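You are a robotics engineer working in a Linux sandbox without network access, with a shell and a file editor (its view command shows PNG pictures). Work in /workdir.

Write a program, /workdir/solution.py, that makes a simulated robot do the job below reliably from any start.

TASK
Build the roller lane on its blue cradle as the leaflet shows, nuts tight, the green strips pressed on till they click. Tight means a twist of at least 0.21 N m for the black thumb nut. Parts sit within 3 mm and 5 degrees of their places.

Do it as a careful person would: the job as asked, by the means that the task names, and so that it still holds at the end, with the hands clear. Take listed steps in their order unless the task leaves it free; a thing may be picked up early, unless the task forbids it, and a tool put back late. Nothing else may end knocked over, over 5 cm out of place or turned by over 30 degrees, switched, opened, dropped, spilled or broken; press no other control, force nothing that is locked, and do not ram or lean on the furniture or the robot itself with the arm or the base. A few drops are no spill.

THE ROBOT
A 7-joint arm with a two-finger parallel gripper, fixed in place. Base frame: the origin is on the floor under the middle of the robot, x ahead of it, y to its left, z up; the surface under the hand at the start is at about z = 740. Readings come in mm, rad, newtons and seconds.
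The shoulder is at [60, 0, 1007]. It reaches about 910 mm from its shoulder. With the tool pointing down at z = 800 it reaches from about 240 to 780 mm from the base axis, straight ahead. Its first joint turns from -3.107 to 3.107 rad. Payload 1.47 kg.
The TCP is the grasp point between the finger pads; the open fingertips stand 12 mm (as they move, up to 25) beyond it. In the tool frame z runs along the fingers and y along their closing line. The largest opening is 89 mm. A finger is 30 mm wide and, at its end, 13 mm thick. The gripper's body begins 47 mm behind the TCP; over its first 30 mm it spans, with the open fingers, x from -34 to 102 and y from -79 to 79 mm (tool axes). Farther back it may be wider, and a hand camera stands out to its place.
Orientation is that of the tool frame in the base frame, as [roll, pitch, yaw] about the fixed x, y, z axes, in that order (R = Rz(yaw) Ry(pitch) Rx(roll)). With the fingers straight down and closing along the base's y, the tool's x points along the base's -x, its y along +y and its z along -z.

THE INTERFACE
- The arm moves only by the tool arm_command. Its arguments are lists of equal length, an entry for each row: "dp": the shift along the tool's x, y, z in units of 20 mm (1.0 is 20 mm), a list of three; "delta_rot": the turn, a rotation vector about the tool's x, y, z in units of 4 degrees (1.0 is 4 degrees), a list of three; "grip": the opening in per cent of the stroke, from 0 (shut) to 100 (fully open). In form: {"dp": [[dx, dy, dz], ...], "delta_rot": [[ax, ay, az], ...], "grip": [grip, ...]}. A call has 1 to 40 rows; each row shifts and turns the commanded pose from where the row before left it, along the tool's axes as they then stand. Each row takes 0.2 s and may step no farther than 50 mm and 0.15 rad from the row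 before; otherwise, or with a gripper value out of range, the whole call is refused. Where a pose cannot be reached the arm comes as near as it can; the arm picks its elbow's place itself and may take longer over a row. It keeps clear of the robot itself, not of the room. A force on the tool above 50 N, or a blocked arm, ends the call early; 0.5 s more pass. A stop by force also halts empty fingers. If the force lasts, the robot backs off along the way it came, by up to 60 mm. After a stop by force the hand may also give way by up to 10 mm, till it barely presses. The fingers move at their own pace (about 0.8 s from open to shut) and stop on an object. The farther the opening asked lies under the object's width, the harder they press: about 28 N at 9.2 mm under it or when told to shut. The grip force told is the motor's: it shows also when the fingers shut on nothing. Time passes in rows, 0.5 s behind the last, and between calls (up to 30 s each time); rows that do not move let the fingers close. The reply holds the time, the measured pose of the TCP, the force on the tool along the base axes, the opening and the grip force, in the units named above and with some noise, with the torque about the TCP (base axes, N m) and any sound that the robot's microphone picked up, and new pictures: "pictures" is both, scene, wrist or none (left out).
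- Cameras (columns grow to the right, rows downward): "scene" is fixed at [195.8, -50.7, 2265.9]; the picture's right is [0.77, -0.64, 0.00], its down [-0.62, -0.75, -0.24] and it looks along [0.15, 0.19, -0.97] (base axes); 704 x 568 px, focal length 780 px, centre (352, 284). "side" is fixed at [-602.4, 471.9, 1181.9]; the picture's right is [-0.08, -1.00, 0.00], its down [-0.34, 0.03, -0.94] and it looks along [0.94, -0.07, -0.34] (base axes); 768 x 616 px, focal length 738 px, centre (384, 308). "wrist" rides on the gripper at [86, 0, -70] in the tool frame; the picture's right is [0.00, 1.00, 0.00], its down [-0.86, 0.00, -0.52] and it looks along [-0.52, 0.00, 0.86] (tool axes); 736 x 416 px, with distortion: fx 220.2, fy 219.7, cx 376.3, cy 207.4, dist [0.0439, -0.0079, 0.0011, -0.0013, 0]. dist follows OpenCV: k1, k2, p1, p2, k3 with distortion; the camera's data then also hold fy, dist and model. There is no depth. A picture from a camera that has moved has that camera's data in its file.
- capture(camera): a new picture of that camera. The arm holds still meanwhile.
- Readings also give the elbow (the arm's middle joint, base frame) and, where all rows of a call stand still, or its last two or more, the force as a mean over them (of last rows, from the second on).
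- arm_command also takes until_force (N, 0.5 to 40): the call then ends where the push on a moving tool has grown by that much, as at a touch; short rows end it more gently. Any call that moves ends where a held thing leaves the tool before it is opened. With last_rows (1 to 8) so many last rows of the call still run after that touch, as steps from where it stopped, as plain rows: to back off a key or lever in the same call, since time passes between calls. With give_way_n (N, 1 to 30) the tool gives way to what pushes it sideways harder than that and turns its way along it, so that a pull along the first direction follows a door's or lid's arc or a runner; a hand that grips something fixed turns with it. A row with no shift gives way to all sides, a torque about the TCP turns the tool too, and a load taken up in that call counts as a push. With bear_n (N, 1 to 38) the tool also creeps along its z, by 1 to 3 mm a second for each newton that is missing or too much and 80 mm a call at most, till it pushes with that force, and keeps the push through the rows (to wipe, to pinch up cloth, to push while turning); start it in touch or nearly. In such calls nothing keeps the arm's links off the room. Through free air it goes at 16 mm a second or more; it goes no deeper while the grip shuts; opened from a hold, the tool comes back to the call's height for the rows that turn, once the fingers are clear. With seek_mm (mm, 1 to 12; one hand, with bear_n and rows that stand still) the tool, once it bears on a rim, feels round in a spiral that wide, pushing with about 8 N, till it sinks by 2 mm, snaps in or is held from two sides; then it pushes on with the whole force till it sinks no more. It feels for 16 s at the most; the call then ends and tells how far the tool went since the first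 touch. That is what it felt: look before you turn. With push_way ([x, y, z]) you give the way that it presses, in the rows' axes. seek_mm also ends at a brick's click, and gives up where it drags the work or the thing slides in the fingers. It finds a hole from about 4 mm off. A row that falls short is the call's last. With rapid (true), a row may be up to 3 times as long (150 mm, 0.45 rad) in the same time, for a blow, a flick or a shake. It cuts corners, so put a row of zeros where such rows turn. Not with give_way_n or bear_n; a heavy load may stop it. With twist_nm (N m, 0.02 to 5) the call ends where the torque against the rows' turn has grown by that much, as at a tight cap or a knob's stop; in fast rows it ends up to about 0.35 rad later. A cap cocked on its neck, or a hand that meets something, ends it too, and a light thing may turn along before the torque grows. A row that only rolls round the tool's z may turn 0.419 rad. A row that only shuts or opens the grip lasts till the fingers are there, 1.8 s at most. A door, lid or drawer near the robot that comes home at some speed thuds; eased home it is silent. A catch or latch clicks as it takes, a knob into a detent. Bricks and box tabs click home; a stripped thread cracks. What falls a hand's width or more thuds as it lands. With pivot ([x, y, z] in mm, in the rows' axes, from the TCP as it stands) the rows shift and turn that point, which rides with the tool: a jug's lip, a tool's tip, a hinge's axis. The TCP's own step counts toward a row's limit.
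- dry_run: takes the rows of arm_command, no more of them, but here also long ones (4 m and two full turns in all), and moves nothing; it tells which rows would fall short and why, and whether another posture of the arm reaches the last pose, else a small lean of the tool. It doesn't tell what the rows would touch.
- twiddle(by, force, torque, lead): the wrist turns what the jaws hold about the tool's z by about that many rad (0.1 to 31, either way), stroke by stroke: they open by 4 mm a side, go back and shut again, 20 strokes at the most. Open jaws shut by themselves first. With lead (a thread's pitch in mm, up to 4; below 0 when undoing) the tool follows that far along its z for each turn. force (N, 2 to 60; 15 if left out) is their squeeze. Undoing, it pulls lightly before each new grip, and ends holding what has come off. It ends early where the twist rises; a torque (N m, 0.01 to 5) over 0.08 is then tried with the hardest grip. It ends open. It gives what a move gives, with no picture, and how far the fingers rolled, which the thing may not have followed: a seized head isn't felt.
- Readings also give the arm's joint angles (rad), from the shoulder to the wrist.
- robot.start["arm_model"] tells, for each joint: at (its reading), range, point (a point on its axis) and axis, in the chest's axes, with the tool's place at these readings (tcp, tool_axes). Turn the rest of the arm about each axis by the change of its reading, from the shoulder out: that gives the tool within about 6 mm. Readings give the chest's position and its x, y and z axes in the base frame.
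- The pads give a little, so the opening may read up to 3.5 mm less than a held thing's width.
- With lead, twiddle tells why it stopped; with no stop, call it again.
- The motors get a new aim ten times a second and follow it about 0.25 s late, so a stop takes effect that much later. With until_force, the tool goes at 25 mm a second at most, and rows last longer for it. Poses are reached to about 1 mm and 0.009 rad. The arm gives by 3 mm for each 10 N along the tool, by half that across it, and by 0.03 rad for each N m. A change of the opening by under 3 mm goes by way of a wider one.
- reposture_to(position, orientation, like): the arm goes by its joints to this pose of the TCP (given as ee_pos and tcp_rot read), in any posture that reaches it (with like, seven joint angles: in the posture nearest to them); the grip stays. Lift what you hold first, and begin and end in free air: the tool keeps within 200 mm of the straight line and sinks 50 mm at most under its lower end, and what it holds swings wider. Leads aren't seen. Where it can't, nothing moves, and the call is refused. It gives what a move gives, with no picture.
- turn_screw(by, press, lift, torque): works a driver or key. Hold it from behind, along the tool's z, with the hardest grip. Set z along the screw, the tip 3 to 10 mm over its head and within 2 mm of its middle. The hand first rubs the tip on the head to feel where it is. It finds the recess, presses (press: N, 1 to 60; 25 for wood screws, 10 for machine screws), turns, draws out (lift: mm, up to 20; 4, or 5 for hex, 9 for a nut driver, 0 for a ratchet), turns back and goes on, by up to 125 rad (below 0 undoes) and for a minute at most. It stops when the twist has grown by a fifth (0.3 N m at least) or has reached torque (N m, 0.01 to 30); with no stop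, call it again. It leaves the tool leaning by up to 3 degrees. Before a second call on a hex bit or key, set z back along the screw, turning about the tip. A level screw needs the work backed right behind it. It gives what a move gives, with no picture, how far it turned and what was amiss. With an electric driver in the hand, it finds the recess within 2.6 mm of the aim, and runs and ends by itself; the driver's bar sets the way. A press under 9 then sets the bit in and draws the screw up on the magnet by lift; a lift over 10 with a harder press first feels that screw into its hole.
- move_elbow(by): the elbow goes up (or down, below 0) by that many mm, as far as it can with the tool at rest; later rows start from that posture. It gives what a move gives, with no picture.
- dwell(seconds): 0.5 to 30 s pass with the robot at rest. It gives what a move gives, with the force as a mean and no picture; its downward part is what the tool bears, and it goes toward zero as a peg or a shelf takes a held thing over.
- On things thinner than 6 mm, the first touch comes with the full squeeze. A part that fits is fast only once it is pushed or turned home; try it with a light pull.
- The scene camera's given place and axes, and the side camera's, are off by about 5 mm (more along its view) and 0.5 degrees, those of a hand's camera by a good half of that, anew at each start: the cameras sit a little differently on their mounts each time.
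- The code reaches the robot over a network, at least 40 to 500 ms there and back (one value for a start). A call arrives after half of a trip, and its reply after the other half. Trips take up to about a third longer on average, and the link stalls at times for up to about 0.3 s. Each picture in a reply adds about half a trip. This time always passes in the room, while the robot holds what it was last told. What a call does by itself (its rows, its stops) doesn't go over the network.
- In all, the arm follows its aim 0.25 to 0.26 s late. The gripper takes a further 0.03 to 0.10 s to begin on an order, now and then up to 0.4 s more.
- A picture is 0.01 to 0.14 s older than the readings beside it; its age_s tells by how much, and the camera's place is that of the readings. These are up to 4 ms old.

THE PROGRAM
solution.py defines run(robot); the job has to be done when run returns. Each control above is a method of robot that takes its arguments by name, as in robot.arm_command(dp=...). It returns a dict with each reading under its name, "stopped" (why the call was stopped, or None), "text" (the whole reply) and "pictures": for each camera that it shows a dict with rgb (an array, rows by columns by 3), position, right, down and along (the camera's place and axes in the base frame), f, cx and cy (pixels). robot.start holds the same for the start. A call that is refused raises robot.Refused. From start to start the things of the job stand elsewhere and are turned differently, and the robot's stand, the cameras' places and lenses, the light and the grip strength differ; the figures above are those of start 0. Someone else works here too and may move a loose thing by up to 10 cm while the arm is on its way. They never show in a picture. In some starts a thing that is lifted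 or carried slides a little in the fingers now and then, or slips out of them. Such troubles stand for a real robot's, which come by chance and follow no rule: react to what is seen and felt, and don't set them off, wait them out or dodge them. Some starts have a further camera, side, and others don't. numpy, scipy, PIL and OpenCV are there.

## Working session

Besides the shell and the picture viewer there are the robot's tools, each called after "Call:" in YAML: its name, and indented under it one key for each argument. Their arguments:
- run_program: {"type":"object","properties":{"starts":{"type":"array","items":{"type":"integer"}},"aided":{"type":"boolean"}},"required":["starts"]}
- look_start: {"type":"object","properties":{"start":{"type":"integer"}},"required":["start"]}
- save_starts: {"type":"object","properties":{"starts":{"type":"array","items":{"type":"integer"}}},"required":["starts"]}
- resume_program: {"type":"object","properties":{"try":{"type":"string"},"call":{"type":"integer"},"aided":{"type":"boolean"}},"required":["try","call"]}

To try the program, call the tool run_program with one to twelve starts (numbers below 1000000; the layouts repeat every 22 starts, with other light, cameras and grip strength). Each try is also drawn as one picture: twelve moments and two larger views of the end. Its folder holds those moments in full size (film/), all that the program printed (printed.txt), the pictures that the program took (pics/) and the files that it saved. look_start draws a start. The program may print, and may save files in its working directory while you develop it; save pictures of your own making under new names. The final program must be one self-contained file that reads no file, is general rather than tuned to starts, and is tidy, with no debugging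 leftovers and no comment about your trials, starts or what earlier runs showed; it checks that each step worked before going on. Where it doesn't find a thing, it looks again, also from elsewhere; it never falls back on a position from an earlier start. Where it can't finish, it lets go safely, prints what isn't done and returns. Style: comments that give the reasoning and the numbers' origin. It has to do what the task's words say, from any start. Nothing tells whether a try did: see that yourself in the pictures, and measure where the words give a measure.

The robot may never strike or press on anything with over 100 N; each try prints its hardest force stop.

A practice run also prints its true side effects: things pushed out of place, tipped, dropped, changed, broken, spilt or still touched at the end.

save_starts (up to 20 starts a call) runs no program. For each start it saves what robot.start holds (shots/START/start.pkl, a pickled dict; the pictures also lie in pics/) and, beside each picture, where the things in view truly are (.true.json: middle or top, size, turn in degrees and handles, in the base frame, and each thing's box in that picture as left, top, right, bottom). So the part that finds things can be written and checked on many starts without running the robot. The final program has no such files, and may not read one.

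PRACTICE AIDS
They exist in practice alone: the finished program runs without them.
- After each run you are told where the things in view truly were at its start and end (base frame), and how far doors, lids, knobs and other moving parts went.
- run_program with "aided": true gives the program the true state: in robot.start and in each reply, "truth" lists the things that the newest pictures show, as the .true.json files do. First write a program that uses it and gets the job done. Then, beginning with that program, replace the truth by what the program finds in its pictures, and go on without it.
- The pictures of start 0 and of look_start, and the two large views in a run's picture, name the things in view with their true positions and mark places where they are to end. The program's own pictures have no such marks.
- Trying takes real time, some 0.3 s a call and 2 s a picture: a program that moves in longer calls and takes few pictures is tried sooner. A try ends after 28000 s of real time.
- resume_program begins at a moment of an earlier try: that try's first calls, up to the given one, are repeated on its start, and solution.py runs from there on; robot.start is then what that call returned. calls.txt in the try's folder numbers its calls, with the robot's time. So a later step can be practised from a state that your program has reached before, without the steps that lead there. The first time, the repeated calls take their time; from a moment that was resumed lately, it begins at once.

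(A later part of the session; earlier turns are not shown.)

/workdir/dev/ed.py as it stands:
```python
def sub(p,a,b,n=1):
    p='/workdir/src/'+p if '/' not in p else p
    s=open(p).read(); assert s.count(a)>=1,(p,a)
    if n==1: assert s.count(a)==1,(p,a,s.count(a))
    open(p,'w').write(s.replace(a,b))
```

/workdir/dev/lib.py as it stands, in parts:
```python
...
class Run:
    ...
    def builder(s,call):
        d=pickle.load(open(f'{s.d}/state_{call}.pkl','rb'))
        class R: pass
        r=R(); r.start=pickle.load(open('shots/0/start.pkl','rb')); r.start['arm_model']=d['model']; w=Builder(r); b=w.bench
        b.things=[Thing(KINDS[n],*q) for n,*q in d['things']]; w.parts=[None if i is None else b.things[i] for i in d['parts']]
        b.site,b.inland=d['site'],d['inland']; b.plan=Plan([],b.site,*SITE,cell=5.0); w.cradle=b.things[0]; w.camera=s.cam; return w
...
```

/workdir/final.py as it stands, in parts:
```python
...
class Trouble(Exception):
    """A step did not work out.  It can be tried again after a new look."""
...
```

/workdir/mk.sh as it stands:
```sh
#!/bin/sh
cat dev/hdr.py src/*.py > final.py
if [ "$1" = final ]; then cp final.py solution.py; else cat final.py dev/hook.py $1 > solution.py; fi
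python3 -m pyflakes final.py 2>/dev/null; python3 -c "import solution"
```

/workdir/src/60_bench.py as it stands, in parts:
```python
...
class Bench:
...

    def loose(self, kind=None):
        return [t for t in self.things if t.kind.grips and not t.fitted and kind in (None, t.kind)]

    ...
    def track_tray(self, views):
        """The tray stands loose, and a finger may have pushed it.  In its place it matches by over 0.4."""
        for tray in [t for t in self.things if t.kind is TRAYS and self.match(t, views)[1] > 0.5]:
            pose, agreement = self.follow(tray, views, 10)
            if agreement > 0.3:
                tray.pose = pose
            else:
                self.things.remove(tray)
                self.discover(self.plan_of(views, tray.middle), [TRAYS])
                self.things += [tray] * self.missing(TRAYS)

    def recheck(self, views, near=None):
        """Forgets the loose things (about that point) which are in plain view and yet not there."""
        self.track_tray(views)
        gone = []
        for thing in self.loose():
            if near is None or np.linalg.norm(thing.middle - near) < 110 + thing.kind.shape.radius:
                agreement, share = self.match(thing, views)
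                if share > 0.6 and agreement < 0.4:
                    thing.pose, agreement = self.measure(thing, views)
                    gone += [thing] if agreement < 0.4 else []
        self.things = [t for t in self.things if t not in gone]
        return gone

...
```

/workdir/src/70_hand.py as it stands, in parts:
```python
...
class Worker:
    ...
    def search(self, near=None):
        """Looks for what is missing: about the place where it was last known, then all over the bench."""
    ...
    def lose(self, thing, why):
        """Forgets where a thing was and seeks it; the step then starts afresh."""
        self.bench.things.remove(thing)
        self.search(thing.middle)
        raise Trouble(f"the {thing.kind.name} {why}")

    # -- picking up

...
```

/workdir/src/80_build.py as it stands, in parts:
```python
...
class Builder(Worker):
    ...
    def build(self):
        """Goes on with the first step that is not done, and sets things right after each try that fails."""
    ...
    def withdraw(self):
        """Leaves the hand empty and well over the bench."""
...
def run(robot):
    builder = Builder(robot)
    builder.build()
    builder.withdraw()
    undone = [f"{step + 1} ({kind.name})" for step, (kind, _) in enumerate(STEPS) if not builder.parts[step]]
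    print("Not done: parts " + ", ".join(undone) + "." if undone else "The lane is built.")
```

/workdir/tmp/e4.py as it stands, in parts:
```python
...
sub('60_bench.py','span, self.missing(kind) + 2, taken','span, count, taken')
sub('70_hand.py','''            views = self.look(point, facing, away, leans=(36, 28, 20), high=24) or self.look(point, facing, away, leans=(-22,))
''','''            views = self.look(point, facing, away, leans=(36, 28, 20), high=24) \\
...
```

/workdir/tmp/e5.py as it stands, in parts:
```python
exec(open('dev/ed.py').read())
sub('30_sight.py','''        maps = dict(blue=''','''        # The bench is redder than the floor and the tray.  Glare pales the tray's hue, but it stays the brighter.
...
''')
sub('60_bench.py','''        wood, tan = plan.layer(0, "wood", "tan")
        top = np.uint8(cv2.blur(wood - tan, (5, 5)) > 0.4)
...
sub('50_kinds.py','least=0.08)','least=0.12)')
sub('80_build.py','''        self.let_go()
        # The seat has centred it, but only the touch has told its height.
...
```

```bash
cd /workdir && for s in 246 251 253; do d=runs/030_start$s; echo == $s; awk '/STEP 17|STEP 16/{f=1} f' $d/log.txt | cut -c1-170 | grep -v "tray\|discover" | head -16; done; echo == 247;  awk '/STEP 16/{f=1} f' runs/030_start247/log.txt | cut -c1-190 | head -40
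```

```text
== 246
1574 #980 p232 ==== STEP 16 guide strip
1574 #980 p232 PICK guide strip [407.9  83.8  -0.6] y89.0 p0.1 r-10.8
1585 #988 p235   measure 3 guide strip [404.4  83.2  -0.6] y89.0 p-0.0 r0.1 m0.97 moved 3.5 
1591 #992 p236   follow 1 guide strip [403.9  56.1  -0.4] y89.0 p0.0 r0.1 m1.00 moved 27.1 
1591 #992 p236 SEARCH [ 472.2 -176.2  751.2]
1598 #1000 p239   guesses guide strip [(np.float64(0.82), '[404.5  83.3  -0.6] y89.0 p-0.0 r0.1'), (np.float64(0.04), '[432.9 198.4  60.7] y88.5 p1.0 r15.9')]
1608 #1006 p242   guesses guide strip [(np.float64(0.72), '[404.4  83.5  -0.2] y89.0 p0.0 r0.1'), (np.float64(0.03), '[429.4 175.3  60.1] y88.9 p0.1 r17.0')]
       guide strip [404.4  83.5  -0.2] y89.0 p0.0 r0.1
Part 16 (guide strip): the guide strip was not under the hand.
1615 #1008 p243 UNWIND [-1.62, -0.459, 2.016, 1.909, 0.344, 1.438, -0.295]
1624 #1014 p245   follow 3 cradle [-2.9 -3.5  0.1] y1.2 p0.0 r-0.1 m0.62 moved 0.1 
1624 #1014 p245 ==== STEP 16 guide strip
1624 #1014 p245 PICK guide strip [404.4  83.5  -0.2] y89.0 p0.0 r0.1
1633 #1022 p248   measure 3 guide strip [404.4  83.2  -0.6] y89.0 p-0.0 r0.1 m0.94 moved 0.5 
1639 #1026 p249   follow 1 guide strip [404.3  81.5  -0.5] y89.0 p-0.0 r0.1 m0.99 moved 1.7 
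1639 #1026 p249   measure 4 guide strip [404.4  83.2  -0.6] y89.0 p-0.1 r0.1 m0.97 moved 0.1 
== 251
1795 #954 p208 ==== STEP 16 guide strip
1795 #954 p208 PICK guide strip [418.5  55.6  -1. ] y82.3 p0.0 r-4.6
1808 #962 p211   measure 3 guide strip [416.9  55.6  -1.2] y82.2 p-0.1 r0.1 m0.97 moved 1.6 
1814 #966 p212   follow 1 guide strip [412.7  25.2  -1.1] y82.2 p0.0 r0.1 m1.00 moved 30.8 
1814 #966 p212 SEARCH [660.2 116.3 751.1]
1825 #974 p215   guesses guide strip [(np.float64(0.78), '[417.   55.8  -1.1] y82.2 p-0.1 r0.1'), (np.float64(0.03), '[459.6 172.5  57.4] y82.0 p0.3 r15.7')]
1840 #980 p218   guesses guide strip [(np.float64(0.74), '[417.   56.   -1.1] y82.2 p-0.0 r0.1')]
       guide strip [417.   56.   -1.1] y82.2 p-0.0 r0.1
Part 16 (guide strip): the guide strip was not under the hand.
1853 #986 p221   follow 3 cradle [ 0.8 -4.4 -0.7] y-0.2 p0.1 r-0.1 m0.69 moved 0.1 
1853 #986 p221 ==== STEP 16 guide strip
1853 #986 p221 PICK guide strip [417.   56.   -1.1] y82.2 p-0.0 r0.1
1865 #994 p224   measure 3 guide strip [416.9  56.   -1.2] y82.2 p-0.1 r0.2 m0.97 moved 0.2 
1871 #998 p225   follow 1 guide strip [413.   27.   -1.2] y82.2 p-0.0 r0.2 m0.99 moved 29.2 
1871 #998 p225   measure 4 guide strip [416.9  55.9  -1.2] y82.2 p-0.1 r0.2 m0.98 moved 0.1 
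1882 #1005 p225   feel False [417.   56.1  20. ] y82.1 p-0.0 r0.3 F [0.4, 0.1, -1.1] M [0.02, 0.0, 0.04]
== 253
1492 #897 p197 ==== STEP 16 guide strip
1492 #897 p197 PICK guide strip [470.7  35.4   1.3] y108.6 p-0.2 r-3.7
1503 #905 p200   measure 3 guide strip [469.5  33.9   0.8] y108.7 p0.1 r-0.0 m1.00 moved 2.0 
1510 #909 p201   follow 1 guide strip [479.8   5.6   0.8] y108.8 p0.2 r-0.0 m0.99 moved 30.2 
1510 #909 p201 SEARCH [717.4 -46.8 751. ]
1521 #917 p204   guesses guide strip [(np.float64(0.92), '[469.9  34.5   1.4] y108.8 p-0.1 r-0.1'), (np.float64(0.05), '[453.6  22.   59.2] y108.7 p-0.2 r-13.5'), (np.flo
1533 #923 p207   guesses guide strip [(np.float64(0.92), '[469.8  34.2   0.8] y108.8 p-0.0 r-0.1'), (np.float64(0.02), '[470.6 -15.4  62.8] y108.0 p-3.0 r-1.2')]
       guide strip [469.8  34.2   0.8] y108.8 p-0.0 r-0.1
Part 16 (guide strip): the guide strip was not under the hand.
1547 #929 p210   follow 3 cradle [ 0.9 -1.7  0.2] y-1.5 p0.2 r-0.0 m0.71 moved 0.6 
1547 #929 p210 ==== STEP 16 guide strip
1547 #929 p210 PICK guide strip [469.8  34.2   0.8] y108.8 p-0.0 r-0.1
1556 #937 p213   measure 3 guide strip [469.8  34.3   0.8] y108.8 p0.1 r-0.0 m1.00 moved 0.1 
1562 #941 p214   follow 1 guide strip [479.5   5.8   0.8] y108.7 p0.1 r-0.0 m1.00 moved 30.1 
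1562 #941 p214   measure 4 guide strip [470.   33.9   0.8] y108.8 p0.1 r-0.0 m0.99 moved 0.4 
1569 #945 p214   feel False [469.8  34.3  20.9] y108.6 p0.1 r0.2 F [0.1, -0.5, -1.2] M [0.03, 0.02, -0.02]
== 247
2006 #1245 p321 ==== STEP 16 guide strip
2006 #1245 p321 PICK guide strip [407.3  35.1   0.4] y93.5 p0.2 r-6.2
2016 #1253 p324   measure 3 guide strip [405.9  33.6   0.1] y93.4 p0.0 r0.0 m0.99 moved 2.0 
2023 #1257 p325   follow 1 guide strip [406.3  33.6   0.2] y93.3 p0.0 r0.0 m1.00 moved 0.4 
2023 #1257 p325   measure 4 guide strip [406.   33.6   0.1] y93.4 p0.0 r0.0 m0.99 moved 0.1 
2031 #1264 p325   feel False [407.2  33.5  20. ] y93.4 p-0.1 r-0.1 F [0.1, -0.5, -0.1] M [0.0, -0.01, -0.03]
Part 16 (guide strip): the guide strip is not in the fingers.
2034 #1266 p325 SEARCH [ 376.2 -480.1  771.4]
2042 #1273 p328 discover 3 False 0s missing {'guide strip': 1}
2042 #1273 p328   guesses guide strip [(np.float64(0.88), '[405.6  33.3  -0.1] y93.5 p-0.0 r0.0'), (np.float64(0.03), '[434.2 -14.5  57.1] y93.5 p-0.1 r16.3'), (np.float64(0.02), '[392.4  -1
2053 #1279 p331   guesses guide strip [(np.float64(0.87), '[405.5  33.5  -0.2] y93.5 p-0.0 r0.0'), (np.float64(0.03), '[430.9  25.4  58.7] y93.3 p0.2 r18.0'), (np.float64(0.02), '[388.5  75.
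2053 #1279 p331 discover 3 True 5s missing {}
       guide strip [405.5  33.5  -0.2] y93.5 p-0.0 r0.0
2065 #1285 p334   follow 3 cradle [-5.3 -1.   0.3] y-0.6 p-0.2 r-0.2 m0.51 moved 0.3 
2065 #1285 p334 ==== STEP 16 guide strip
2065 #1285 p334 PICK guide strip [405.5  33.5  -0.2] y93.5 p-0.0 r0.0
2075 #1293 p337   measure 3 guide strip [405.7  33.1   0.1] y93.5 p-0.0 r0.0 m0.98 moved 0.5 
2080 #1297 p338   follow 1 guide strip [406.   33.3   0.2] y93.4 p-0.0 r0.0 m1.00 moved 0.4 
2080 #1297 p338   measure 4 guide strip [405.8  33.2   0.1] y93.5 p-0.0 r0.0 m0.98 moved 0.1 
2087 #1301 p338   feel False [406.   33.   19.8] y93.3 p0.1 r0.1 F [0.8, 0.4, -0.4] M [0.03, 0.01, -0.03]
2094 #1304 p338   feel False [ -5.7 -50.6  71.3] y-0.3 p-0.3 r-0.3 F [0.2, 0.7, -0.5] M [0.01, 0.0, -0.02]
2094 #1305 p339   cradle match 0.47 share 0.15
      2103.1 #1310 arm_ n=34 {'until_force': 10} p=[291.4, -69.2, 817.8] F=[1.3, -3.9, -1.9] M=[-0.08, -0.04, 0.06] w=10.0 q3=0.58 q7=0.95 ['heard: snap', 'stopped in row 25: the force on th
2103 #1310 p339   feel True [ -3.9 -50.9  44.2] y-0.5 p0.1 r-0.1 F [1.3, -3.9, -1.9] M [-0.08, -0.04, 0.06]
2113 #1318 p342   measure 3 guide strip [ -5.1 -50.6  44.2] y-0.3 p0.1 r-2.0 m0.82 moved 0.7 
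2113 #1318 p342 ==== STEP 17 end stop
2113 #1318 p342 PICK end stop [267.3 232.8   9. ] y79.5 p0.0 r0.0
2124 #1326 p345   measure 3 end stop [267.8 232.2   9.1] y79.6 p0.0 r0.1 m0.90 moved 0.8 
2127 #1329 p346   follow 1 end stop [268.1 231.4   9.1] y79.8 p0.0 r0.1 m0.71 moved 0.8 
2127 #1329 p346   measure 4 end stop [267.8 231.7   9. ] y79.7 p0.0 r0.1 m0.82 moved 0.5 
2134 #1333 p346   feel False [267.9 231.4  53.4] y79.5 p-0.2 r0.0 F [-0.5, -0.6, -0.7] M [-0.02, -0.01, -0.02]
2143 #1337 p346   feel False [172.7  -2.5  40.6] y89.4 p-0.4 r0.4 F [-0.4, 0.3, -0.9] M [0.0, -0.02, -0.01]
2143 #1338 p347   slide [ 0.   0.  -1.5] 0 deg planned 
2143 #1338 p347   cradle match 0.31 share 0.14
2154 #1343 p347   feel True [173.   -2.8   8. ] y89.4 p-0.3 r0.4 F [-0.2, 0.9, 1.9] M [-0.01, -0.01, 0.01]
2162 #1351 p350   measure 3 end stop [172.8  -2.5   8.8] y89.5 p0.0 r0.0 m0.94 moved 1.6 
The lane is built.
2163 #1352 p350 END cpu 244 real 2923
```

```bash
cd /workdir && for s in 246 248 251 252 253 254; do d=runs/030_start$s; echo == $s; grep -B9 "laid down and taken anew" $d/log.txt | grep "PICK\|plan\|PUT\|Part" | cut -c1-150; done
```

```text
== 246
1173 #697 p148   plan white roller [-45.8  10.6  17.5] dir [-0.0, 0.0, -1.0] 42 cost 13.4 roll -11 14.8s
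1198 #706 p149 PUT DOWN [230. 140.  11.] y90.0 p-0.0 r-0.0
1209 #710 p150   slide [0.5 0.  1.5] 0 deg planned 
Part 13 (white roller): the white roller had to be laid down and taken anew.
1285 #771 p167   plan red roller [ 2.4 -3.8 22.8] dir [-0.6, 0.38, -0.7] 52 cost 15.0 roll -34 2.8s
1300 #779 p168 PUT DOWN [200. 140.  11.] y-30.0 p-0.0 r0.0
1310 #783 p169   slide [0. 0. 2.] -7 deg planned 
Part 14 (red roller): the red roller had to be laid down and taken anew.
== 248
1161 #602 p122   plan white roller [-47.   -4.5  21.2] dir [-0.0, 0.21, -0.98] 34 cost 8.3 roll 84 2.4s
1178 #610 p123 PUT DOWN [270. -45.  11.] y30.0 p-0.0 r-0.0
1195 #615 p124   slide [0.  0.  1.5] 0 deg planned 
Part 13 (white roller): the white roller had to be laid down and taken anew.
== 251
1004 #491 p106   plan thumb nut [-18.8 -10.   22. ] dir [1.0, -0.0, -0.0] 60 cost 6.2 roll 3 0.7s
1022 #502 p107 PUT DOWN [238.5  73.2   9.4] y-30.0 p-79.6 r0.0
1032 #507 p108   slide [ 0.  0. -1.] 0 deg planned 
Part 6 (thumb nut): the thumb nut had to be laid down and taken anew.
1572 #818 p173   plan white roller [28.  -4.5 21.2] dir [0.0, 0.21, -0.98] 34 cost 7.3 roll -76 1.1s
1592 #827 p174 PUT DOWN [245.  -5.  11.] y-90.0 p-0.0 r-0.0
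1605 #831 p175   slide [-0.5  0.   1. ] 0 deg planned 
Part 13 (white roller): the white roller had to be laid down and taken anew.
== 252
950 #468 p94   plan thumb nut [-17.2   0.   32.4] dir [0.94, 0.0, -0.35] 46 cost 5.2 roll 14 4.9s
972 #479 p95 PUT DOWN [370.  25.   0.] y120.0 p-0.0 r-0.0
982 #483 p96   slide [ 0.   0.  -1.5] 0 deg planned 
Part 6 (thumb nut): the thumb nut had to be laid down and taken anew.
== 253
1180 #681 p143   plan white roller [-47.   -0.   17.5] dir [0.0, 0.0, -1.0] 34 cost 3.4 roll -51 0.1s
1193 #691 p144 PUT DOWN [245.  -5.  11.] y-90.0 p0.0 r-0.0
1206 #695 p145   slide [0. 0. 2.] 0 deg planned 
Part 12 (white roller): the white roller had to be laid down and taken anew.
1288 #758 p162   plan white roller [47.  -2.1 19.6] dir [-0.0, 0.1, -0.99] 34 cost 5.6 roll 39 0.4s
1302 #766 p163 PUT DOWN [245.  -5.  11.] y90.0 p-0.0 r-0.0
1316 #770 p164   slide [ 0.   0.  -1.5] 1 deg planned 
Part 13 (white roller): the white roller had to be laid down and taken anew.
== 254
1279 #617 p124   plan white roller [-0.  -4.5 21.2] dir [-0.0, 0.21, -0.98] 34 cost 5.9 roll 85 1.0s
1298 #626 p125 PUT DOWN [245.  -5.  11.] y90.0 p0.0 r-0.0
1312 #630 p126   slide [0.  0.  0.5] 0 deg planned 
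Part 12 (white roller): the white roller had to be laid down and taken anew.
1417 #695 p143   plan white roller [-28.    2.4  23.1] dir [-0.0, -0.1, -0.99] 34 cost 6.2 roll 43 0.6s
1434 #705 p144 PUT DOWN [240.  -5.  11.] y90.0 p0.0 r-0.0
1449 #709 p145   slide [0.  0.  1.5] 0 deg planned 
Part 13 (white roller): the white roller had to be laid down and taken anew.
```

```bash
cd /workdir && cat > tmp/e6.py <<'EOF'
exec(open('dev/ed.py').read())
sub('60_bench.py','''    def loose(self, kind=None):''','''    def forget(self, *things):
        self.things = [t for t in self.things if t not in things]

    def loose(self, kind=None):''')
sub('60_bench.py','''                self.things.remove(tray)
''','''                self.forget(tray)
''')
sub('60_bench.py','''        self.things = [t for t in self.things if t not in gone]
''','''        self.forget(*gone)
''')
sub('70_hand.py','self.bench.things.remove(thing)','self.bench.forget(thing)',n=0)
sub('70_hand.py','''            self.search(thing.middle)
        grasp = self.plan''','''            self.search(thing.middle)
        if thing not in bench.things:
            raise Trouble(f"the {kind.name} had to be sought anew")
        grasp = self.plan''')
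sub('80_build.py','''    builder.build()
    builder.withdraw()
''','''    try:
        builder.build()
    finally:
        builder.withdraw()
''')
EOF
python3 tmp/e6.py && ./mk.sh && cp -r src bak/src_j
```

```text
(no output)
```

Call:
run_program:
  starts: [256,257,258,259,260,261,262,263,264,265,266,267]

```text
start 256: the program ran to its end; ended at 1412 s after 875 calls; force stops 0; side effects: none; picture: runs/031_start256/film.png
truly, at the start (base frame, mm): blue lane cradle middle [440.0, 43.0, 757.0], turned -90.0 degrees; slotted rail middle [586.0, 53.0, 757.0], turned -86.0 degrees; slotted rail middle [676.0, 84.0, 757.0], turned -89.0 degrees; white roller middle [421.0, 298.0, 760.0], turned -101.0 degrees; white roller middle [550.0, 537.0, 751.0], turned -45.0 degrees; white roller middle [565.0, 296.0, 762.0], turned 4.0 degrees; white roller middle [558.0, 388.0, 762.0], turned 4.0 degrees; red brake roller middle [415.0, 378.0, 762.0], turned 4.0 degrees; white roller middle [430.0, 536.0, 751.0], turned -93.0 degrees; white roller middle [555.0, 434.0, 762.0], turned 4.0 degrees; red brake roller middle [673.0, 395.0, 751.0], turned -74.0 degrees; yellow end stop middle [570.0, -208.0, 782.0], turned -123.0 degrees; green guide strip middle [499.0, -291.0, 751.0], turned 0.0 degrees; green guide strip middle [500.0, -323.0, 751.0], turned 0.0 degrees; black thumb nut middle [409.0, -236.0, 762.0], turned 2.0 degrees; black thumb nut middle [536.0, -362.0, 762.0], turned 141.0 degrees
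truly, at the end (base frame, mm): blue lane cradle middle [438.0, 42.0, 757.0], turned -90.0 degrees; slotted rail middle [509.0, 79.0, 773.0], turned -90.0 degrees; slotted rail middle [368.0, 78.0, 773.0], turned 90.0 degrees; white roller middle [438.0, 218.0, 777.0], turned -179.0 degrees; white roller middle [439.0, -21.0, 777.0], turned -180.0 degrees; white roller middle [438.0, 179.0, 777.0], turned 0.0 degrees; white roller middle [438.0, 138.0, 777.0], turned 1.0 degrees; red brake roller middle [439.0, 58.0, 777.0], turned 0.0 degrees; white roller middle [439.0, 19.0, 777.0], turned -179.0 degrees; white roller middle [438.0, 99.0, 777.0], turned 1.0 degrees; red brake roller middle [439.0, -61.0, 777.0], turned -180.0 degrees; yellow end stop middle [439.0, -99.0, 781.0], turned -90.0 degrees; green guide strip middle [487.0, 79.0, 795.0], turned 90.0 degrees; green guide strip middle [389.0, 78.0, 795.0], turned 90.0 degrees; black thumb nut middle [518.0, -21.0, 781.0], turned -13.0 degrees; black thumb nut middle [517.0, 179.0, 781.0], turned 155.0 degrees
1109 Part 14 row 11: the held thing left the tool; the commanded 
1243 Part 15 was not under the hand.
1412 The lane is built.

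start 257: the program ran to its end; ended at 1530 s after 823 calls; force stops 0; side effects: none; picture: runs/031_start257/film.png
truly, at the start (base frame, mm): blue lane cradle middle [401.0, 63.0, 757.0], turned -92.0 degrees; slotted rail middle [607.0, 74.0, 757.0], turned -90.0 degrees; slotted rail middle [696.0, 21.0, 757.0], turned -85.0 degrees; white roller middle [321.0, 313.0, 751.0], turned -58.0 degrees; white roller middle [423.0, 537.0, 751.0], turned 56.0 degrees; white roller middle [555.0, 328.0, 762.0], turned 1.0 degrees; white roller middle [703.0, 371.0, 751.0], turned 1.0 degrees; red brake roller middle [318.0, 481.0, 751.0], turned -67.0 degrees; white roller middle [528.0, 549.0, 751.0], turned -105.0 degrees; white roller middle [670.0, 457.0, 751.0], turned -99.0 degrees; red brake roller middle [554.0, 374.0, 762.0], turned 1.0 degrees; yellow end stop middle [589.0, -160.0, 782.0], turned -77.0 degrees; green guide strip middle [615.0, -267.0, 751.0], turned -11.0 degrees; green guide strip middle [530.0, -347.0, 751.0], turned -4.0 degrees; black thumb nut middle [358.0, -129.0, 762.0], turned -17.0 degrees; black thumb nut middle [440.0, -170.0, 762.0], turned -86.0 degrees
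truly, at the end (base frame, mm): blue lane cradle middle [399.0, 61.0, 757.0], turned -92.0 degrees; slotted rail middle [472.0, 95.0, 773.0], turned -92.0 degrees; slotted rail middle [330.0, 101.0, 773.0], turned 88.0 degrees; white roller middle [402.0, 118.0, 777.0], turned 178.0 degrees; white roller middle [405.0, 198.0, 777.0], turned -3.0 degrees; white roller middle [406.0, 238.0, 777.0], turned -3.0 degrees; white roller middle [403.0, 158.0, 777.0], turned -2.0 degrees; red brake roller middle [397.0, -42.0, 777.0], turned 178.0 degrees; white roller middle [400.0, 38.0, 777.0], turned 177.0 degrees; white roller middle [398.0, -1.0, 777.0], turned 177.0 degrees; red brake roller middle [401.0, 78.0, 777.0], turned -3.0 degrees; yellow end stop middle [394.0, -80.0, 781.0], turned -92.0 degrees; green guide strip middle [451.0, 96.0, 795.0], turned 88.0 degrees; green guide strip middle [351.0, 100.0, 795.0], turned 88.0 degrees; black thumb nut middle [318.0, 1.0, 781.0], turned -32.0 degrees; black thumb nut middle [476.0, -5.0, 781.0], turned -107.0 degrees
1530 The lane is built.

start 258: the program ran to its end; ended at 1972 s after 1123 calls; force stops 0; side effects: none; picture: runs/031_start258/film.png
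truly, at the start (base frame, mm): blue lane cradle middle [422.0, 200.0, 757.0], turned -45.0 degrees; slotted rail middle [518.0, 319.0, 757.0], turned -46.0 degrees; slotted rail middle [558.0, 388.0, 757.0], turned -45.0 degrees; white roller middle [203.0, 437.0, 762.0], turned 45.0 degrees; white roller middle [76.0, 531.0, 755.0], turned -21.0 degrees; white roller middle [386.0, 626.0, 751.0], turned -115.0 degrees; white roller middle [407.0, 517.0, 751.0], turned 41.0 degrees; red brake roller middle [254.0, 371.0, 758.0], turned 145.0 degrees; white roller middle [139.0, 610.0, 751.0], turned 65.0 degrees; white roller middle [299.0, 555.0, 760.0], turned 136.0 degrees; red brake roller middle [147.0, 313.0, 751.0], turned 156.0 degrees; yellow end stop middle [730.0, 162.0, 782.0], turned -28.0 degrees; green guide strip middle [697.0, 14.0, 751.0], turned 45.0 degrees; green guide strip middle [722.0, -12.0, 751.0], turned 45.0 degrees; black thumb nut middle [727.0, -82.0, 762.0], turned -145.0 degrees; black thumb nut middle [694.0, 242.0, 762.0], turned -59.0 degrees
truly, at the end (base frame, mm): blue lane cradle middle [421.0, 198.0, 757.0], turned -45.0 degrees; slotted rail middle [444.0, 274.0, 773.0], turned -45.0 degrees; slotted rail middle [344.0, 173.0, 773.0], turned 135.0 degrees; white roller middle [295.0, 323.0, 777.0], turned 45.0 degrees; white roller middle [437.0, 182.0, 777.0], turned -135.0 degrees; white roller middle [380.0, 239.0, 777.0], turned -135.0 degrees; white roller middle [323.0, 294.0, 777.0], turned 45.0 degrees; red brake roller middle [407.0, 209.0, 777.0], turned 45.0 degrees; white roller middle [465.0, 154.0, 777.0], turned 45.0 degrees; white roller middle [352.0, 266.0, 777.0], turned 45.0 degrees; red brake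 roller middle [494.0, 125.0, 777.0], turned 45.0 degrees; yellow end stop middle [521.0, 99.0, 781.0], turned -45.0 degrees; green guide strip middle [429.0, 259.0, 795.0], turned -45.0 degrees; green guide strip middle [359.0, 189.0, 795.0], turned -45.0 degrees; black thumb nut middle [410.0, 98.0, 781.0], turned -157.0 degrees; black thumb nut middle [521.0, 210.0, 781.0], turned -107.0 degrees
172 Part 2 row 2: the held thing left the tool; the commanded po
261 Part 2 row 22: the held thing left the tool; the commanded p
679 Part 5 is not in the fingers.
1374 Part 13 row 2: the held thing left the tool; the commanded p
1437 Part 13 row 1: the held thing left the tool; the commanded p
1611 Part 15 does not sit right.
1721 Part 15 was not under the hand.
1851 Part 16 was not under the hand.
1972 The lane is built.

start 259: the program ran to its end; ended at 2083 s after 1135 calls; force stops 0; side effects: lane nut on the floor; picture: runs/031_start259/film.png
truly, at the start (base frame, mm): blue lane cradle middle [351.0, 271.0, 757.0], turned -45.0 degrees; slotted rail middle [432.0, 404.0, 757.0], turned -45.0 degrees; slotted rail middle [525.0, 410.0, 757.0], turned 138.0 degrees; white roller middle [45.0, 645.0, 751.0], turned -66.0 degrees; white roller middle [63.0, 549.0, 762.0], turned 45.0 degrees; white roller middle [89.0, 380.0, 751.0], turned 156.0 degrees; white roller middle [197.0, 619.0, 762.0], turned 45.0 degrees; red brake roller middle [96.0, 517.0, 762.0], turned 45.0 degrees; white roller middle [145.0, 433.0, 760.0], turned 144.0 degrees; white roller middle [290.0, 658.0, 751.0], turned -37.0 degrees; red brake roller middle [230.0, 586.0, 762.0], turned 45.0 degrees; yellow end stop middle [586.0, 214.0, 782.0], turned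 -46.0 degrees; green guide strip middle [623.0, 77.0, 751.0], turned 38.0 degrees; green guide strip middle [747.0, 44.0, 751.0], turned -138.0 degrees; black thumb nut middle [505.0, 97.0, 762.0], turned 34.0 degrees; black thumb nut middle [735.0, 319.0, 762.0], turned -125.0 degrees
truly, at the end (base frame, mm): blue lane cradle middle [350.0, 271.0, 757.0], turned -45.0 degrees; slotted rail middle [375.0, 347.0, 773.0], turned -45.0 degrees; slotted rail middle [274.0, 247.0, 773.0], turned 135.0 degrees; white roller middle [45.0, 645.0, 751.0], turned -66.0 degrees; white roller middle [63.0, 549.0, 762.0], turned 45.0 degrees; white roller middle [89.0, 380.0, 751.0], turned 156.0 degrees; white roller middle [197.0, 619.0, 762.0], turned 45.0 degrees; red brake roller middle [96.0, 517.0, 762.0], turned 45.0 degrees; white roller middle [145.0, 433.0, 760.0], turned 144.0 degrees; white roller middle [290.0, 658.0, 751.0], turned -37.0 degrees; red brake roller middle [230.0, 586.0, 762.0], turned 45.0 degrees; yellow end stop middle [586.0, 214.0, 782.0], turned -46.0 degrees; green guide strip middle [623.0, 77.0, 751.0], turned 38.0 degrees; green guide strip middle [747.0, 44.0, 751.0], turned -138.0 degrees; black thumb nut middle [198.0, 312.0, 781.0], turned 43.0 degrees; black thumb nut middle [338.0, 170.0, 781.0], turned -146.0 degrees
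210 Part 3 row 9: the held thing left the tool; the commanded po
1008 Part 6 no thumb nut was found.
1085 Part 6 no thumb nut was found.
1170 Part 6 no thumb nut was found.
1329 Part 6 no thumb nut was found.
1412 Part 6 no thumb nut was found.
1563 Part 6 no thumb nut was found.
1659 Part 6 no thumb nut was found.
1745 Part 6 no thumb nut was found.
1823 Part 6 no thumb nut was found.
1913 Part 6 no thumb nut was found.
1990 Part 6 no thumb nut was found.
2080 Part 6 no thumb nut was found.
2083 Not done: parts 6 (thumb nut), 7 (white roller), 8 (white ro

start 260: the program ran to its end; ended at 1711 s after 1092 calls; force stops 0; side effects: none; picture: runs/031_start260/film.png
truly, at the start (base frame, mm): blue lane cradle middle [440.0, -7.0, 757.0], turned -90.0 degrees; slotted rail middle [595.0, 44.0, 757.0], turned -89.0 degrees; slotted rail middle [701.0, 3.0, 757.0], turned -87.0 degrees; white roller middle [413.0, 210.0, 751.0], turned 178.0 degrees; white roller middle [700.0, 321.0, 751.0], turned 154.0 degrees; white roller middle [577.0, 256.0, 762.0], turned 0.0 degrees; white roller middle [577.0, 348.0, 762.0], turned 0.0 degrees; red brake roller middle [433.0, 348.0, 762.0], turned 0.0 degrees; white roller middle [407.0, 465.0, 751.0], turned -146.0 degrees; white roller middle [563.0, 453.0, 751.0], turned 19.0 degrees; red brake roller middle [577.0, 302.0, 762.0], turned 0.0 degrees; yellow end stop middle [523.0, -252.0, 782.0], turned -61.0 degrees; green guide strip middle [500.0, -325.0, 751.0], turned 0.0 degrees; green guide strip middle [603.0, -394.0, 751.0], turned 177.0 degrees; black thumb nut middle [621.0, -226.0, 762.0], turned -82.0 degrees; black thumb nut middle [616.0, -172.0, 762.0], turned 114.0 degrees
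truly, at the end (base frame, mm): blue lane cradle middle [438.0, -8.0, 757.0], turned -89.0 degrees; slotted rail middle [507.0, 31.0, 773.0], turned -89.0 degrees; slotted rail middle [366.0, 27.0, 773.0], turned 91.0 degrees; white roller middle [436.0, 90.0, 777.0], turned -179.0 degrees; white roller middle [436.0, 50.0, 777.0], turned -179.0 degrees; white roller middle [434.0, 169.0, 777.0], turned 2.0 degrees; white roller middle [435.0, 129.0, 777.0], turned 1.0 degrees; red brake roller middle [440.0, -111.0, 777.0], turned 1.0 degrees; white roller middle [438.0, -30.0, 777.0], turned -179.0 degrees; white roller middle [439.0, -71.0, 777.0], turned 1.0 degrees; red brake roller middle [437.0, 9.0, 777.0], turned 1.0 degrees; yellow end stop middle [441.0, -149.0, 781.0], turned -89.0 degrees; green guide strip middle [388.0, 28.0, 795.0], turned 91.0 degrees; green guide strip middle [486.0, 30.0, 795.0], turned -89.0 degrees; black thumb nut middle [360.0, -72.0, 781.0], turned -100.0 degrees; black thumb nut middle [518.0, -69.0, 781.0], turned 94.0 degrees
394 Part 4 is not in the fingers.
441 Part 4 is not in the fingers.
972 Part 8 row 3: the held thing left the tool; the commanded po
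1388 Part 15 was not under the hand.
1478 Part 15 does not sit right.
1573 Part 16 was not under the hand.
1711 The lane is built.

start 261: the program ran to its end; ended at 1820 s after 863 calls; force stops 0; side effects: none; picture: runs/031_start261/film.png
truly, at the start (base frame, mm): blue lane cradle middle [422.0, 341.0, 757.0], turned -45.0 degrees; slotted rail middle [512.0, 471.0, 757.0], turned -48.0 degrees; slotted rail middle [585.0, 514.0, 757.0], turned -43.0 degrees; white roller middle [69.0, 657.0, 751.0], turned 104.0 degrees; white roller middle [90.0, 515.0, 751.0], turned 125.0 degrees; white roller middle [345.0, 630.0, 762.0], turned 45.0 degrees; white roller middle [148.0, 773.0, 751.0], turned -14.0 degrees; red brake roller middle [178.0, 593.0, 762.0], turned 45.0 degrees; white roller middle [251.0, 437.0, 751.0], turned -130.0 degrees; white roller middle [247.0, 727.0, 762.0], turned 45.0 degrees; red brake roller middle [312.0, 662.0, 762.0], turned 45.0 degrees; yellow end stop middle [717.0, 279.0, 782.0], turned -42.0 degrees; green guide strip middle [706.0, 177.0, 751.0], turned 46.0 degrees; green guide strip middle [797.0, 133.0, 751.0], turned -124.0 degrees; black thumb nut middle [479.0, 129.0, 762.0], turned -163.0 degrees; black thumb nut middle [595.0, 170.0, 762.0], turned 74.0 degrees
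truly, at the end (base frame, mm): blue lane cradle middle [420.0, 337.0, 757.0], turned -43.0 degrees; slotted rail middle [441.0, 415.0, 773.0], turned -43.0 degrees; slotted rail middle [345.0, 311.0, 773.0], turned 137.0 degrees; white roller middle [378.0, 376.0, 777.0], turned 47.0 degrees; white roller middle [321.0, 431.0, 777.0], turned 47.0 degrees; white roller middle [290.0, 458.0, 777.0], turned 47.0 degrees; white roller middle [467.0, 295.0, 777.0], turned -133.0 degrees; red brake roller middle [496.0, 267.0, 777.0], turned 47.0 degrees; white roller middle [437.0, 323.0, 777.0], turned -133.0 degrees; white roller middle [349.0, 403.0, 777.0], turned 47.0 degrees; red brake roller middle [408.0, 350.0, 777.0], turned 47.0 degrees; yellow end stop middle [524.0, 241.0, 781.0], turned -43.0 degrees; green guide strip middle [427.0, 400.0, 795.0], turned -43.0 degrees; green guide strip middle [359.0, 327.0, 795.0], turned 137.0 degrees; black thumb nut middle [266.0, 373.0, 781.0], turned -145.0 degrees; black thumb nut middle [374.0, 488.0, 781.0], turned 56.0 degrees
1464 Part 13 had to be laid down and taken anew.
1820 The lane is built.

start 262: the program ran to its end; ended at 2499 s after 1340 calls; force stops 0; side effects: none; picture: runs/031_start262/film.png
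truly, at the start (base frame, mm): blue lane cradle middle [387.0, 235.0, 757.0], turned -45.0 degrees; slotted rail middle [458.0, 370.0, 757.0], turned -46.0 degrees; slotted rail middle [558.0, 429.0, 757.0], turned 146.0 degrees; white roller middle [99.0, 364.0, 751.0], turned -21.0 degrees; white roller middle [120.0, 595.0, 757.0], turned 137.0 degrees; white roller middle [176.0, 685.0, 751.0], turned 64.0 degrees; white roller middle [333.0, 651.0, 751.0], turned 116.0 degrees; red brake roller middle [171.0, 423.0, 760.0], turned -14.0 degrees; white roller middle [216.0, 321.0, 751.0], turned 46.0 degrees; white roller middle [34.0, 523.0, 751.0], turned 55.0 degrees; red brake roller middle [265.0, 551.0, 762.0], turned 45.0 degrees; yellow end stop middle [639.0, 194.0, 782.0], turned -30.0 degrees; green guide strip middle [690.0, 91.0, 751.0], turned 46.0 degrees; green guide strip middle [697.0, 8.0, 751.0], turned -123.0 degrees; black thumb nut middle [718.0, 272.0, 762.0], turned 65.0 degrees; black thumb nut middle [563.0, 34.0, 762.0], turned -68.0 degrees
truly, at the end (base frame, mm): blue lane cradle middle [386.0, 233.0, 757.0], turned -44.0 degrees; slotted rail middle [409.0, 309.0, 773.0], turned -44.0 degrees; slotted rail middle [310.0, 209.0, 773.0], turned 136.0 degrees; white roller middle [258.0, 357.0, 777.0], turned -135.0 degrees; white roller middle [288.0, 329.0, 777.0], turned 45.0 degrees; white roller middle [345.0, 273.0, 777.0], turned 45.0 degrees; white roller middle [317.0, 301.0, 777.0], turned 45.0 degrees; red brake roller middle [459.0, 162.0, 777.0], turned 45.0 degrees; white roller middle [403.0, 217.0, 777.0], turned 45.0 degrees; white roller middle [431.0, 189.0, 777.0], turned 45.0 degrees; red brake roller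 middle [374.0, 245.0, 777.0], turned 45.0 degrees; yellow end stop middle [638.0, 194.0, 782.0], turned -30.0 degrees; green guide strip middle [394.0, 294.0, 795.0], turned -44.0 degrees; green guide strip middle [325.0, 224.0, 795.0], turned 136.0 degrees; black thumb nut middle [343.0, 386.0, 781.0], turned -38.0 degrees; black thumb nut middle [376.0, 133.0, 781.0], turned -114.0 degrees
766 Part 6 row 7: the held thing left the tool; the commanded po
958 Part 6 was not under the hand.
1017 Part 6 the hand met something on its way down.
1112 Part 6 had to be laid down and taken anew.
1591 Part 11 row 1: the held thing left the tool; the commanded p
2064 Part 17 no end stop was found.
2098 Part 17 no end stop was found.
2132 Part 17 no end stop was found.
2196 Part 17 no end stop was found.
2229 Part 17 no end stop was found.
2288 Part 17 no end stop was found.
2320 Part 17 no end stop was found.
2353 Part 17 no end stop was found.
2388 Part 17 no end stop was found.
2427 Part 17 no end stop was found.
2460 Part 17 no end stop was found.
2493 Part 17 no end stop was found.
2499 Not done: parts 17 (end stop).

start 263: the program ran to its end; ended at 2135 s after 1100 calls; force stops 0; side effects: none; picture: runs/031_start263/film.png
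truly, at the start (base frame, mm): blue lane cradle middle [390.0, -7.0, 757.0], turned -90.0 degrees; slotted rail middle [541.0, 30.0, 757.0], turned -90.0 degrees; slotted rail middle [619.0, 30.0, 757.0], turned -90.0 degrees; white roller middle [530.0, 478.0, 751.0], turned -120.0 degrees; white roller middle [354.0, 434.0, 758.0], turned -79.0 degrees; white roller middle [527.0, 256.0, 762.0], turned 0.0 degrees; white roller middle [620.0, 262.0, 751.0], turned -82.0 degrees; red brake roller middle [304.0, 445.0, 751.0], turned 88.0 degrees; white roller middle [306.0, 225.0, 751.0], turned 125.0 degrees; white roller middle [527.0, 394.0, 762.0], turned 0.0 degrees; red brake roller middle [442.0, 202.0, 751.0], turned -9.0 degrees; yellow end stop middle [581.0, -203.0, 782.0], turned -73.0 degrees; green guide strip middle [465.0, -347.0, 751.0], turned 1.0 degrees; green guide strip middle [420.0, -483.0, 751.0], turned 20.0 degrees; black thumb nut middle [341.0, -205.0, 762.0], turned 90.0 degrees; black thumb nut middle [463.0, -255.0, 762.0], turned 176.0 degrees
truly, at the end (base frame, mm): blue lane cradle middle [374.0, -4.0, 757.0], turned -95.0 degrees; slotted rail middle [448.0, 26.0, 773.0], turned -95.0 degrees; slotted rail middle [306.0, 39.0, 773.0], turned 86.0 degrees; white roller middle [379.0, 53.0, 777.0], turned -5.0 degrees; white roller middle [372.0, -27.0, 777.0], turned 175.0 degrees; white roller middle [388.0, 172.0, 777.0], turned -5.0 degrees; white roller middle [369.0, -66.0, 777.0], turned 175.0 degrees; red brake roller middle [366.0, -107.0, 778.0], turned -5.0 degrees; white roller middle [382.0, 92.0, 777.0], turned -5.0 degrees; white roller middle [386.0, 132.0, 777.0], turned -5.0 degrees; red brake roller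 middle [375.0, 13.0, 777.0], turned -5.0 degrees; yellow end stop middle [581.0, -203.0, 782.0], turned -73.0 degrees; green guide strip middle [465.0, -347.0, 751.0], turned 1.0 degrees; green guide strip middle [420.0, -483.0, 751.0], turned 20.0 degrees; black thumb nut middle [306.0, 139.0, 781.0], turned 98.0 degrees; black thumb nut middle [464.0, 126.0, 781.0], turned -178.0 degrees
1201 Part 9 was not under the hand.
1444 Part 12 was not under the hand.
1666 Part 14 does not sit right.
1708 Part 14 is held fast.
1745 Part 14 is held fast.
1810 Part 14 is held fast.
1847 Part 14 is held fast.
1908 Part 14 is held fast.
1947 Part 14 is held fast.
1983 Part 14 is held fast.
2019 Part 14 is held fast.
2058 Part 14 is held fast.
2096 Part 14 is held fast.
2134 Part 14 is held fast.
2135 Not done: parts 14 (red roller), 15 (guide strip), 16 (guide

start 264: the program ran to its end; ended at 1700 s after 903 calls; force stops 0; side effects: none; picture: runs/031_start264/film.png
truly, at the start (base frame, mm): blue lane cradle middle [387.0, 235.0, 757.0], turned -45.0 degrees; slotted rail middle [467.0, 368.0, 757.0], turned -45.0 degrees; slotted rail middle [524.0, 417.0, 757.0], turned 131.0 degrees; white roller middle [57.0, 564.0, 751.0], turned 73.0 degrees; white roller middle [70.0, 427.0, 751.0], turned 136.0 degrees; white roller middle [298.0, 518.0, 762.0], turned 45.0 degrees; white roller middle [233.0, 583.0, 762.0], turned 45.0 degrees; red brake roller middle [154.0, 692.0, 751.0], turned 0.0 degrees; white roller middle [249.0, 371.0, 751.0], turned -91.0 degrees; white roller middle [200.0, 616.0, 762.0], turned 45.0 degrees; red brake roller middle [360.0, 637.0, 751.0], turned 65.0 degrees; yellow end stop middle [584.0, 134.0,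 782.0], turned -46.0 degrees; green guide strip middle [755.0, -68.0, 751.0], turned -125.0 degrees; green guide strip middle [762.0, 77.0, 751.0], turned 49.0 degrees; black thumb nut middle [627.0, 205.0, 762.0], turned 126.0 degrees; black thumb nut middle [497.0, 32.0, 762.0], turned 39.0 degrees
truly, at the end (base frame, mm): blue lane cradle middle [386.0, 236.0, 757.0], turned -45.0 degrees; slotted rail middle [411.0, 312.0, 773.0], turned -45.0 degrees; slotted rail middle [310.0, 213.0, 773.0], turned 135.0 degrees; white roller middle [402.0, 219.0, 777.0], turned 44.0 degrees; white roller middle [431.0, 191.0, 777.0], turned 44.0 degrees; white roller middle [261.0, 362.0, 777.0], turned 44.0 degrees; white roller middle [289.0, 333.0, 777.0], turned 45.0 degrees; red brake roller middle [459.0, 163.0, 777.0], turned 44.0 degrees; white roller middle [347.0, 277.0, 777.0], turned -136.0 degrees; white roller middle [317.0, 305.0, 777.0], turned 45.0 degrees; red brake roller middle [374.0, 248.0, 777.0], turned 44.0 degrees; yellow end stop middle [486.0, 136.0, 781.0], turned -45.0 degrees; green guide strip middle [325.0, 228.0, 795.0], turned 135.0 degrees; green guide strip middle [396.0, 297.0, 795.0], turned -45.0 degrees; black thumb nut middle [486.0, 247.0, 781.0], turned 78.0 degrees; black thumb nut middle [233.0, 277.0, 781.0], turned 21.0 degrees
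952 Part 8 was not under the hand.
1336 Part 13 had to be laid down and taken anew.
1700 The lane is built.

start 265: the program ran to its end; ended at 1540 s after 878 calls; force stops 0; side effects: none; picture: runs/031_start265/film.png
truly, at the start (base frame, mm): blue lane cradle middle [440.0, -7.0, 757.0], turned -90.0 degrees; slotted rail middle [593.0, 51.0, 757.0], turned -95.0 degrees; slotted rail middle [671.0, 50.0, 757.0], turned -91.0 degrees; white roller middle [330.0, 305.0, 751.0], turned -87.0 degrees; white roller middle [406.0, 467.0, 751.0], turned -131.0 degrees; white roller middle [577.0, 256.0, 762.0], turned 0.0 degrees; white roller middle [598.0, 348.0, 760.0], turned -100.0 degrees; red brake roller middle [433.0, 348.0, 762.0], turned 0.0 degrees; white roller middle [453.0, 188.0, 751.0], turned 161.0 degrees; white roller middle [577.0, 490.0, 751.0], turned 166.0 degrees; red brake roller middle [677.0, 364.0, 751.0], turned -97.0 degrees; yellow end stop middle [492.0, -231.0, 782.0], turned -53.0 degrees; green guide strip middle [532.0, -323.0, 751.0], turned -4.0 degrees; green guide strip middle [572.0, -379.0, 751.0], turned 5.0 degrees; black thumb nut middle [385.0, -237.0, 762.0], turned -122.0 degrees; black thumb nut middle [490.0, -447.0, 762.0], turned 175.0 degrees
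truly, at the end (base frame, mm): blue lane cradle middle [439.0, -6.0, 757.0], turned -90.0 degrees; slotted rail middle [510.0, 30.0, 773.0], turned -90.0 degrees; slotted rail middle [368.0, 31.0, 773.0], turned 90.0 degrees; white roller middle [439.0, 131.0, 777.0], turned 180.0 degrees; white roller middle [439.0, 51.0, 777.0], turned 180.0 degrees; white roller middle [439.0, 171.0, 777.0], turned 0.0 degrees; white roller middle [439.0, -70.0, 777.0], turned 180.0 degrees; red brake roller middle [440.0, 10.0, 777.0], turned 0.0 degrees; white roller middle [438.0, 90.0, 777.0], turned 179.0 degrees; white roller middle [440.0, -29.0, 777.0], turned 180.0 degrees; red brake roller middle [439.0, -109.0, 777.0], turned -180.0 degrees; yellow end stop middle [439.0, -147.0, 781.0], turned -90.0 degrees; green guide strip middle [489.0, 32.0, 796.0], turned 90.0 degrees; green guide strip middle [390.0, 31.0, 795.0], turned 90.0 degrees; black thumb nut middle [360.0, 131.0, 781.0], turned -112.0 degrees; black thumb nut middle [360.0, -69.0, 781.0], turned -173.0 degrees
288 Part 3 was not under the hand.
1420 Part 16 was not under the hand.
1540 The lane is built.

start 266: the program ran to its end; ended at 1492 s after 838 calls; force stops 0; side effects: none; picture: runs/031_start266/film.png
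truly, at the start (base frame, mm): blue lane cradle middle [352.0, 341.0, 757.0], turned -45.0 degrees; slotted rail middle [436.0, 481.0, 757.0], turned -49.0 degrees; slotted rail middle [566.0, 506.0, 757.0], turned 134.0 degrees; white roller middle [128.0, 555.0, 762.0], turned 45.0 degrees; white roller middle [17.0, 698.0, 751.0], turned 103.0 degrees; white roller middle [262.0, 624.0, 762.0], turned 45.0 degrees; white roller middle [194.0, 465.0, 751.0], turned -126.0 degrees; red brake roller middle [19.0, 524.0, 751.0], turned 140.0 degrees; white roller middle [183.0, 688.0, 760.0], turned -63.0 degrees; white roller middle [136.0, 799.0, 751.0], turned -138.0 degrees; red brake roller middle [253.0, 766.0, 751.0], turned 123.0 degrees; yellow end stop middle [669.0, 310.0, 782.0], turned -48.0 degrees; green guide strip middle [735.0, 52.0, 751.0], turned 35.0 degrees; green guide strip middle [719.0, 157.0, 751.0], turned 49.0 degrees; black thumb nut middle [521.0, 184.0, 762.0], turned 62.0 degrees; black thumb nut middle [595.0, 236.0, 762.0], turned -118.0 degrees
truly, at the end (base frame, mm): blue lane cradle middle [351.0, 341.0, 757.0], turned -45.0 degrees; slotted rail middle [374.0, 418.0, 773.0], turned -45.0 degrees; slotted rail middle [275.0, 316.0, 773.0], turned 135.0 degrees; white roller middle [225.0, 466.0, 777.0], turned 45.0 degrees; white roller middle [368.0, 325.0, 777.0], turned 46.0 degrees; white roller middle [254.0, 437.0, 777.0], turned 45.0 degrees; white roller middle [311.0, 381.0, 777.0], turned -135.0 degrees; red brake roller middle [339.0, 353.0, 777.0], turned 45.0 degrees; white roller middle [283.0, 410.0, 777.0], turned -135.0 degrees; white roller middle [396.0, 297.0, 777.0], turned -135.0 degrees; red brake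 roller middle [424.0, 269.0, 777.0], turned 45.0 degrees; yellow end stop middle [451.0, 241.0, 781.0], turned -45.0 degrees; green guide strip middle [290.0, 332.0, 795.0], turned 135.0 degrees; green guide strip middle [359.0, 402.0, 795.0], turned 135.0 degrees; black thumb nut middle [198.0, 381.0, 781.0], turned 75.0 degrees; black thumb nut middle [340.0, 240.0, 781.0], turned -137.0 degrees
1242 Part 14 had to be laid down and taken anew.
1492 The lane is built.

start 267: the program ran to its end; ended at 1578 s after 881 calls; force stops 0; side effects: none; picture: runs/031_start267/film.png
truly, at the start (base frame, mm): blue lane cradle middle [387.0, 235.0, 757.0], turned -45.0 degrees; slotted rail middle [481.0, 336.0, 757.0], turned 137.0 degrees; slotted rail middle [517.0, 421.0, 757.0], turned -45.0 degrees; white roller middle [163.0, 449.0, 762.0], turned 45.0 degrees; white roller middle [19.0, 472.0, 751.0], turned 130.0 degrees; white roller middle [253.0, 392.0, 751.0], turned -116.0 degrees; white roller middle [344.0, 642.0, 751.0], turned 94.0 degrees; red brake roller middle [33.0, 576.0, 751.0], turned 126.0 degrees; white roller middle [196.0, 416.0, 762.0], turned 45.0 degrees; white roller middle [104.0, 640.0, 751.0], turned -35.0 degrees; red brake roller middle [319.0, 516.0, 760.0], turned -41.0 degrees; yellow end stop middle [679.0, 187.0, 782.0], turned -37.0 degrees; green guide strip middle [716.0, 138.0, 751.0], turned -132.0 degrees; green guide strip middle [734.0, 27.0, 751.0], turned 49.0 degrees; black thumb nut middle [729.0, -76.0, 762.0], turned 104.0 degrees; black thumb nut middle [697.0, 285.0, 762.0], turned 31.0 degrees
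truly, at the end (base frame, mm): blue lane cradle middle [386.0, 235.0, 757.0], turned -45.0 degrees; slotted rail middle [410.0, 312.0, 773.0], turned -45.0 degrees; slotted rail middle [310.0, 212.0, 773.0], turned 135.0 degrees; white roller middle [289.0, 332.0, 777.0], turned 45.0 degrees; white roller middle [431.0, 192.0, 777.0], turned 45.0 degrees; white roller middle [346.0, 276.0, 777.0], turned -135.0 degrees; white roller middle [318.0, 304.0, 777.0], turned 45.0 degrees; red brake roller middle [375.0, 248.0, 777.0], turned 45.0 degrees; white roller middle [261.0, 361.0, 777.0], turned 45.0 degrees; white roller middle [402.0, 220.0, 777.0], turned -135.0 degrees; red brake roller middle [459.0, 163.0, 777.0], turned -135.0 degrees; yellow end stop middle [486.0, 135.0, 781.0], turned -45.0 degrees; green guide strip middle [395.0, 297.0, 795.0], turned 135.0 degrees; green guide strip middle [325.0, 228.0, 795.0], turned -45.0 degrees; black thumb nut middle [375.0, 135.0, 781.0], turned 87.0 degrees; black thumb nut middle [487.0, 246.0, 781.0], turned 13.0 degrees
1319 Part 15 was not under the hand.
1443 Part 16 was not under the hand.
1578 The lane is built.
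```

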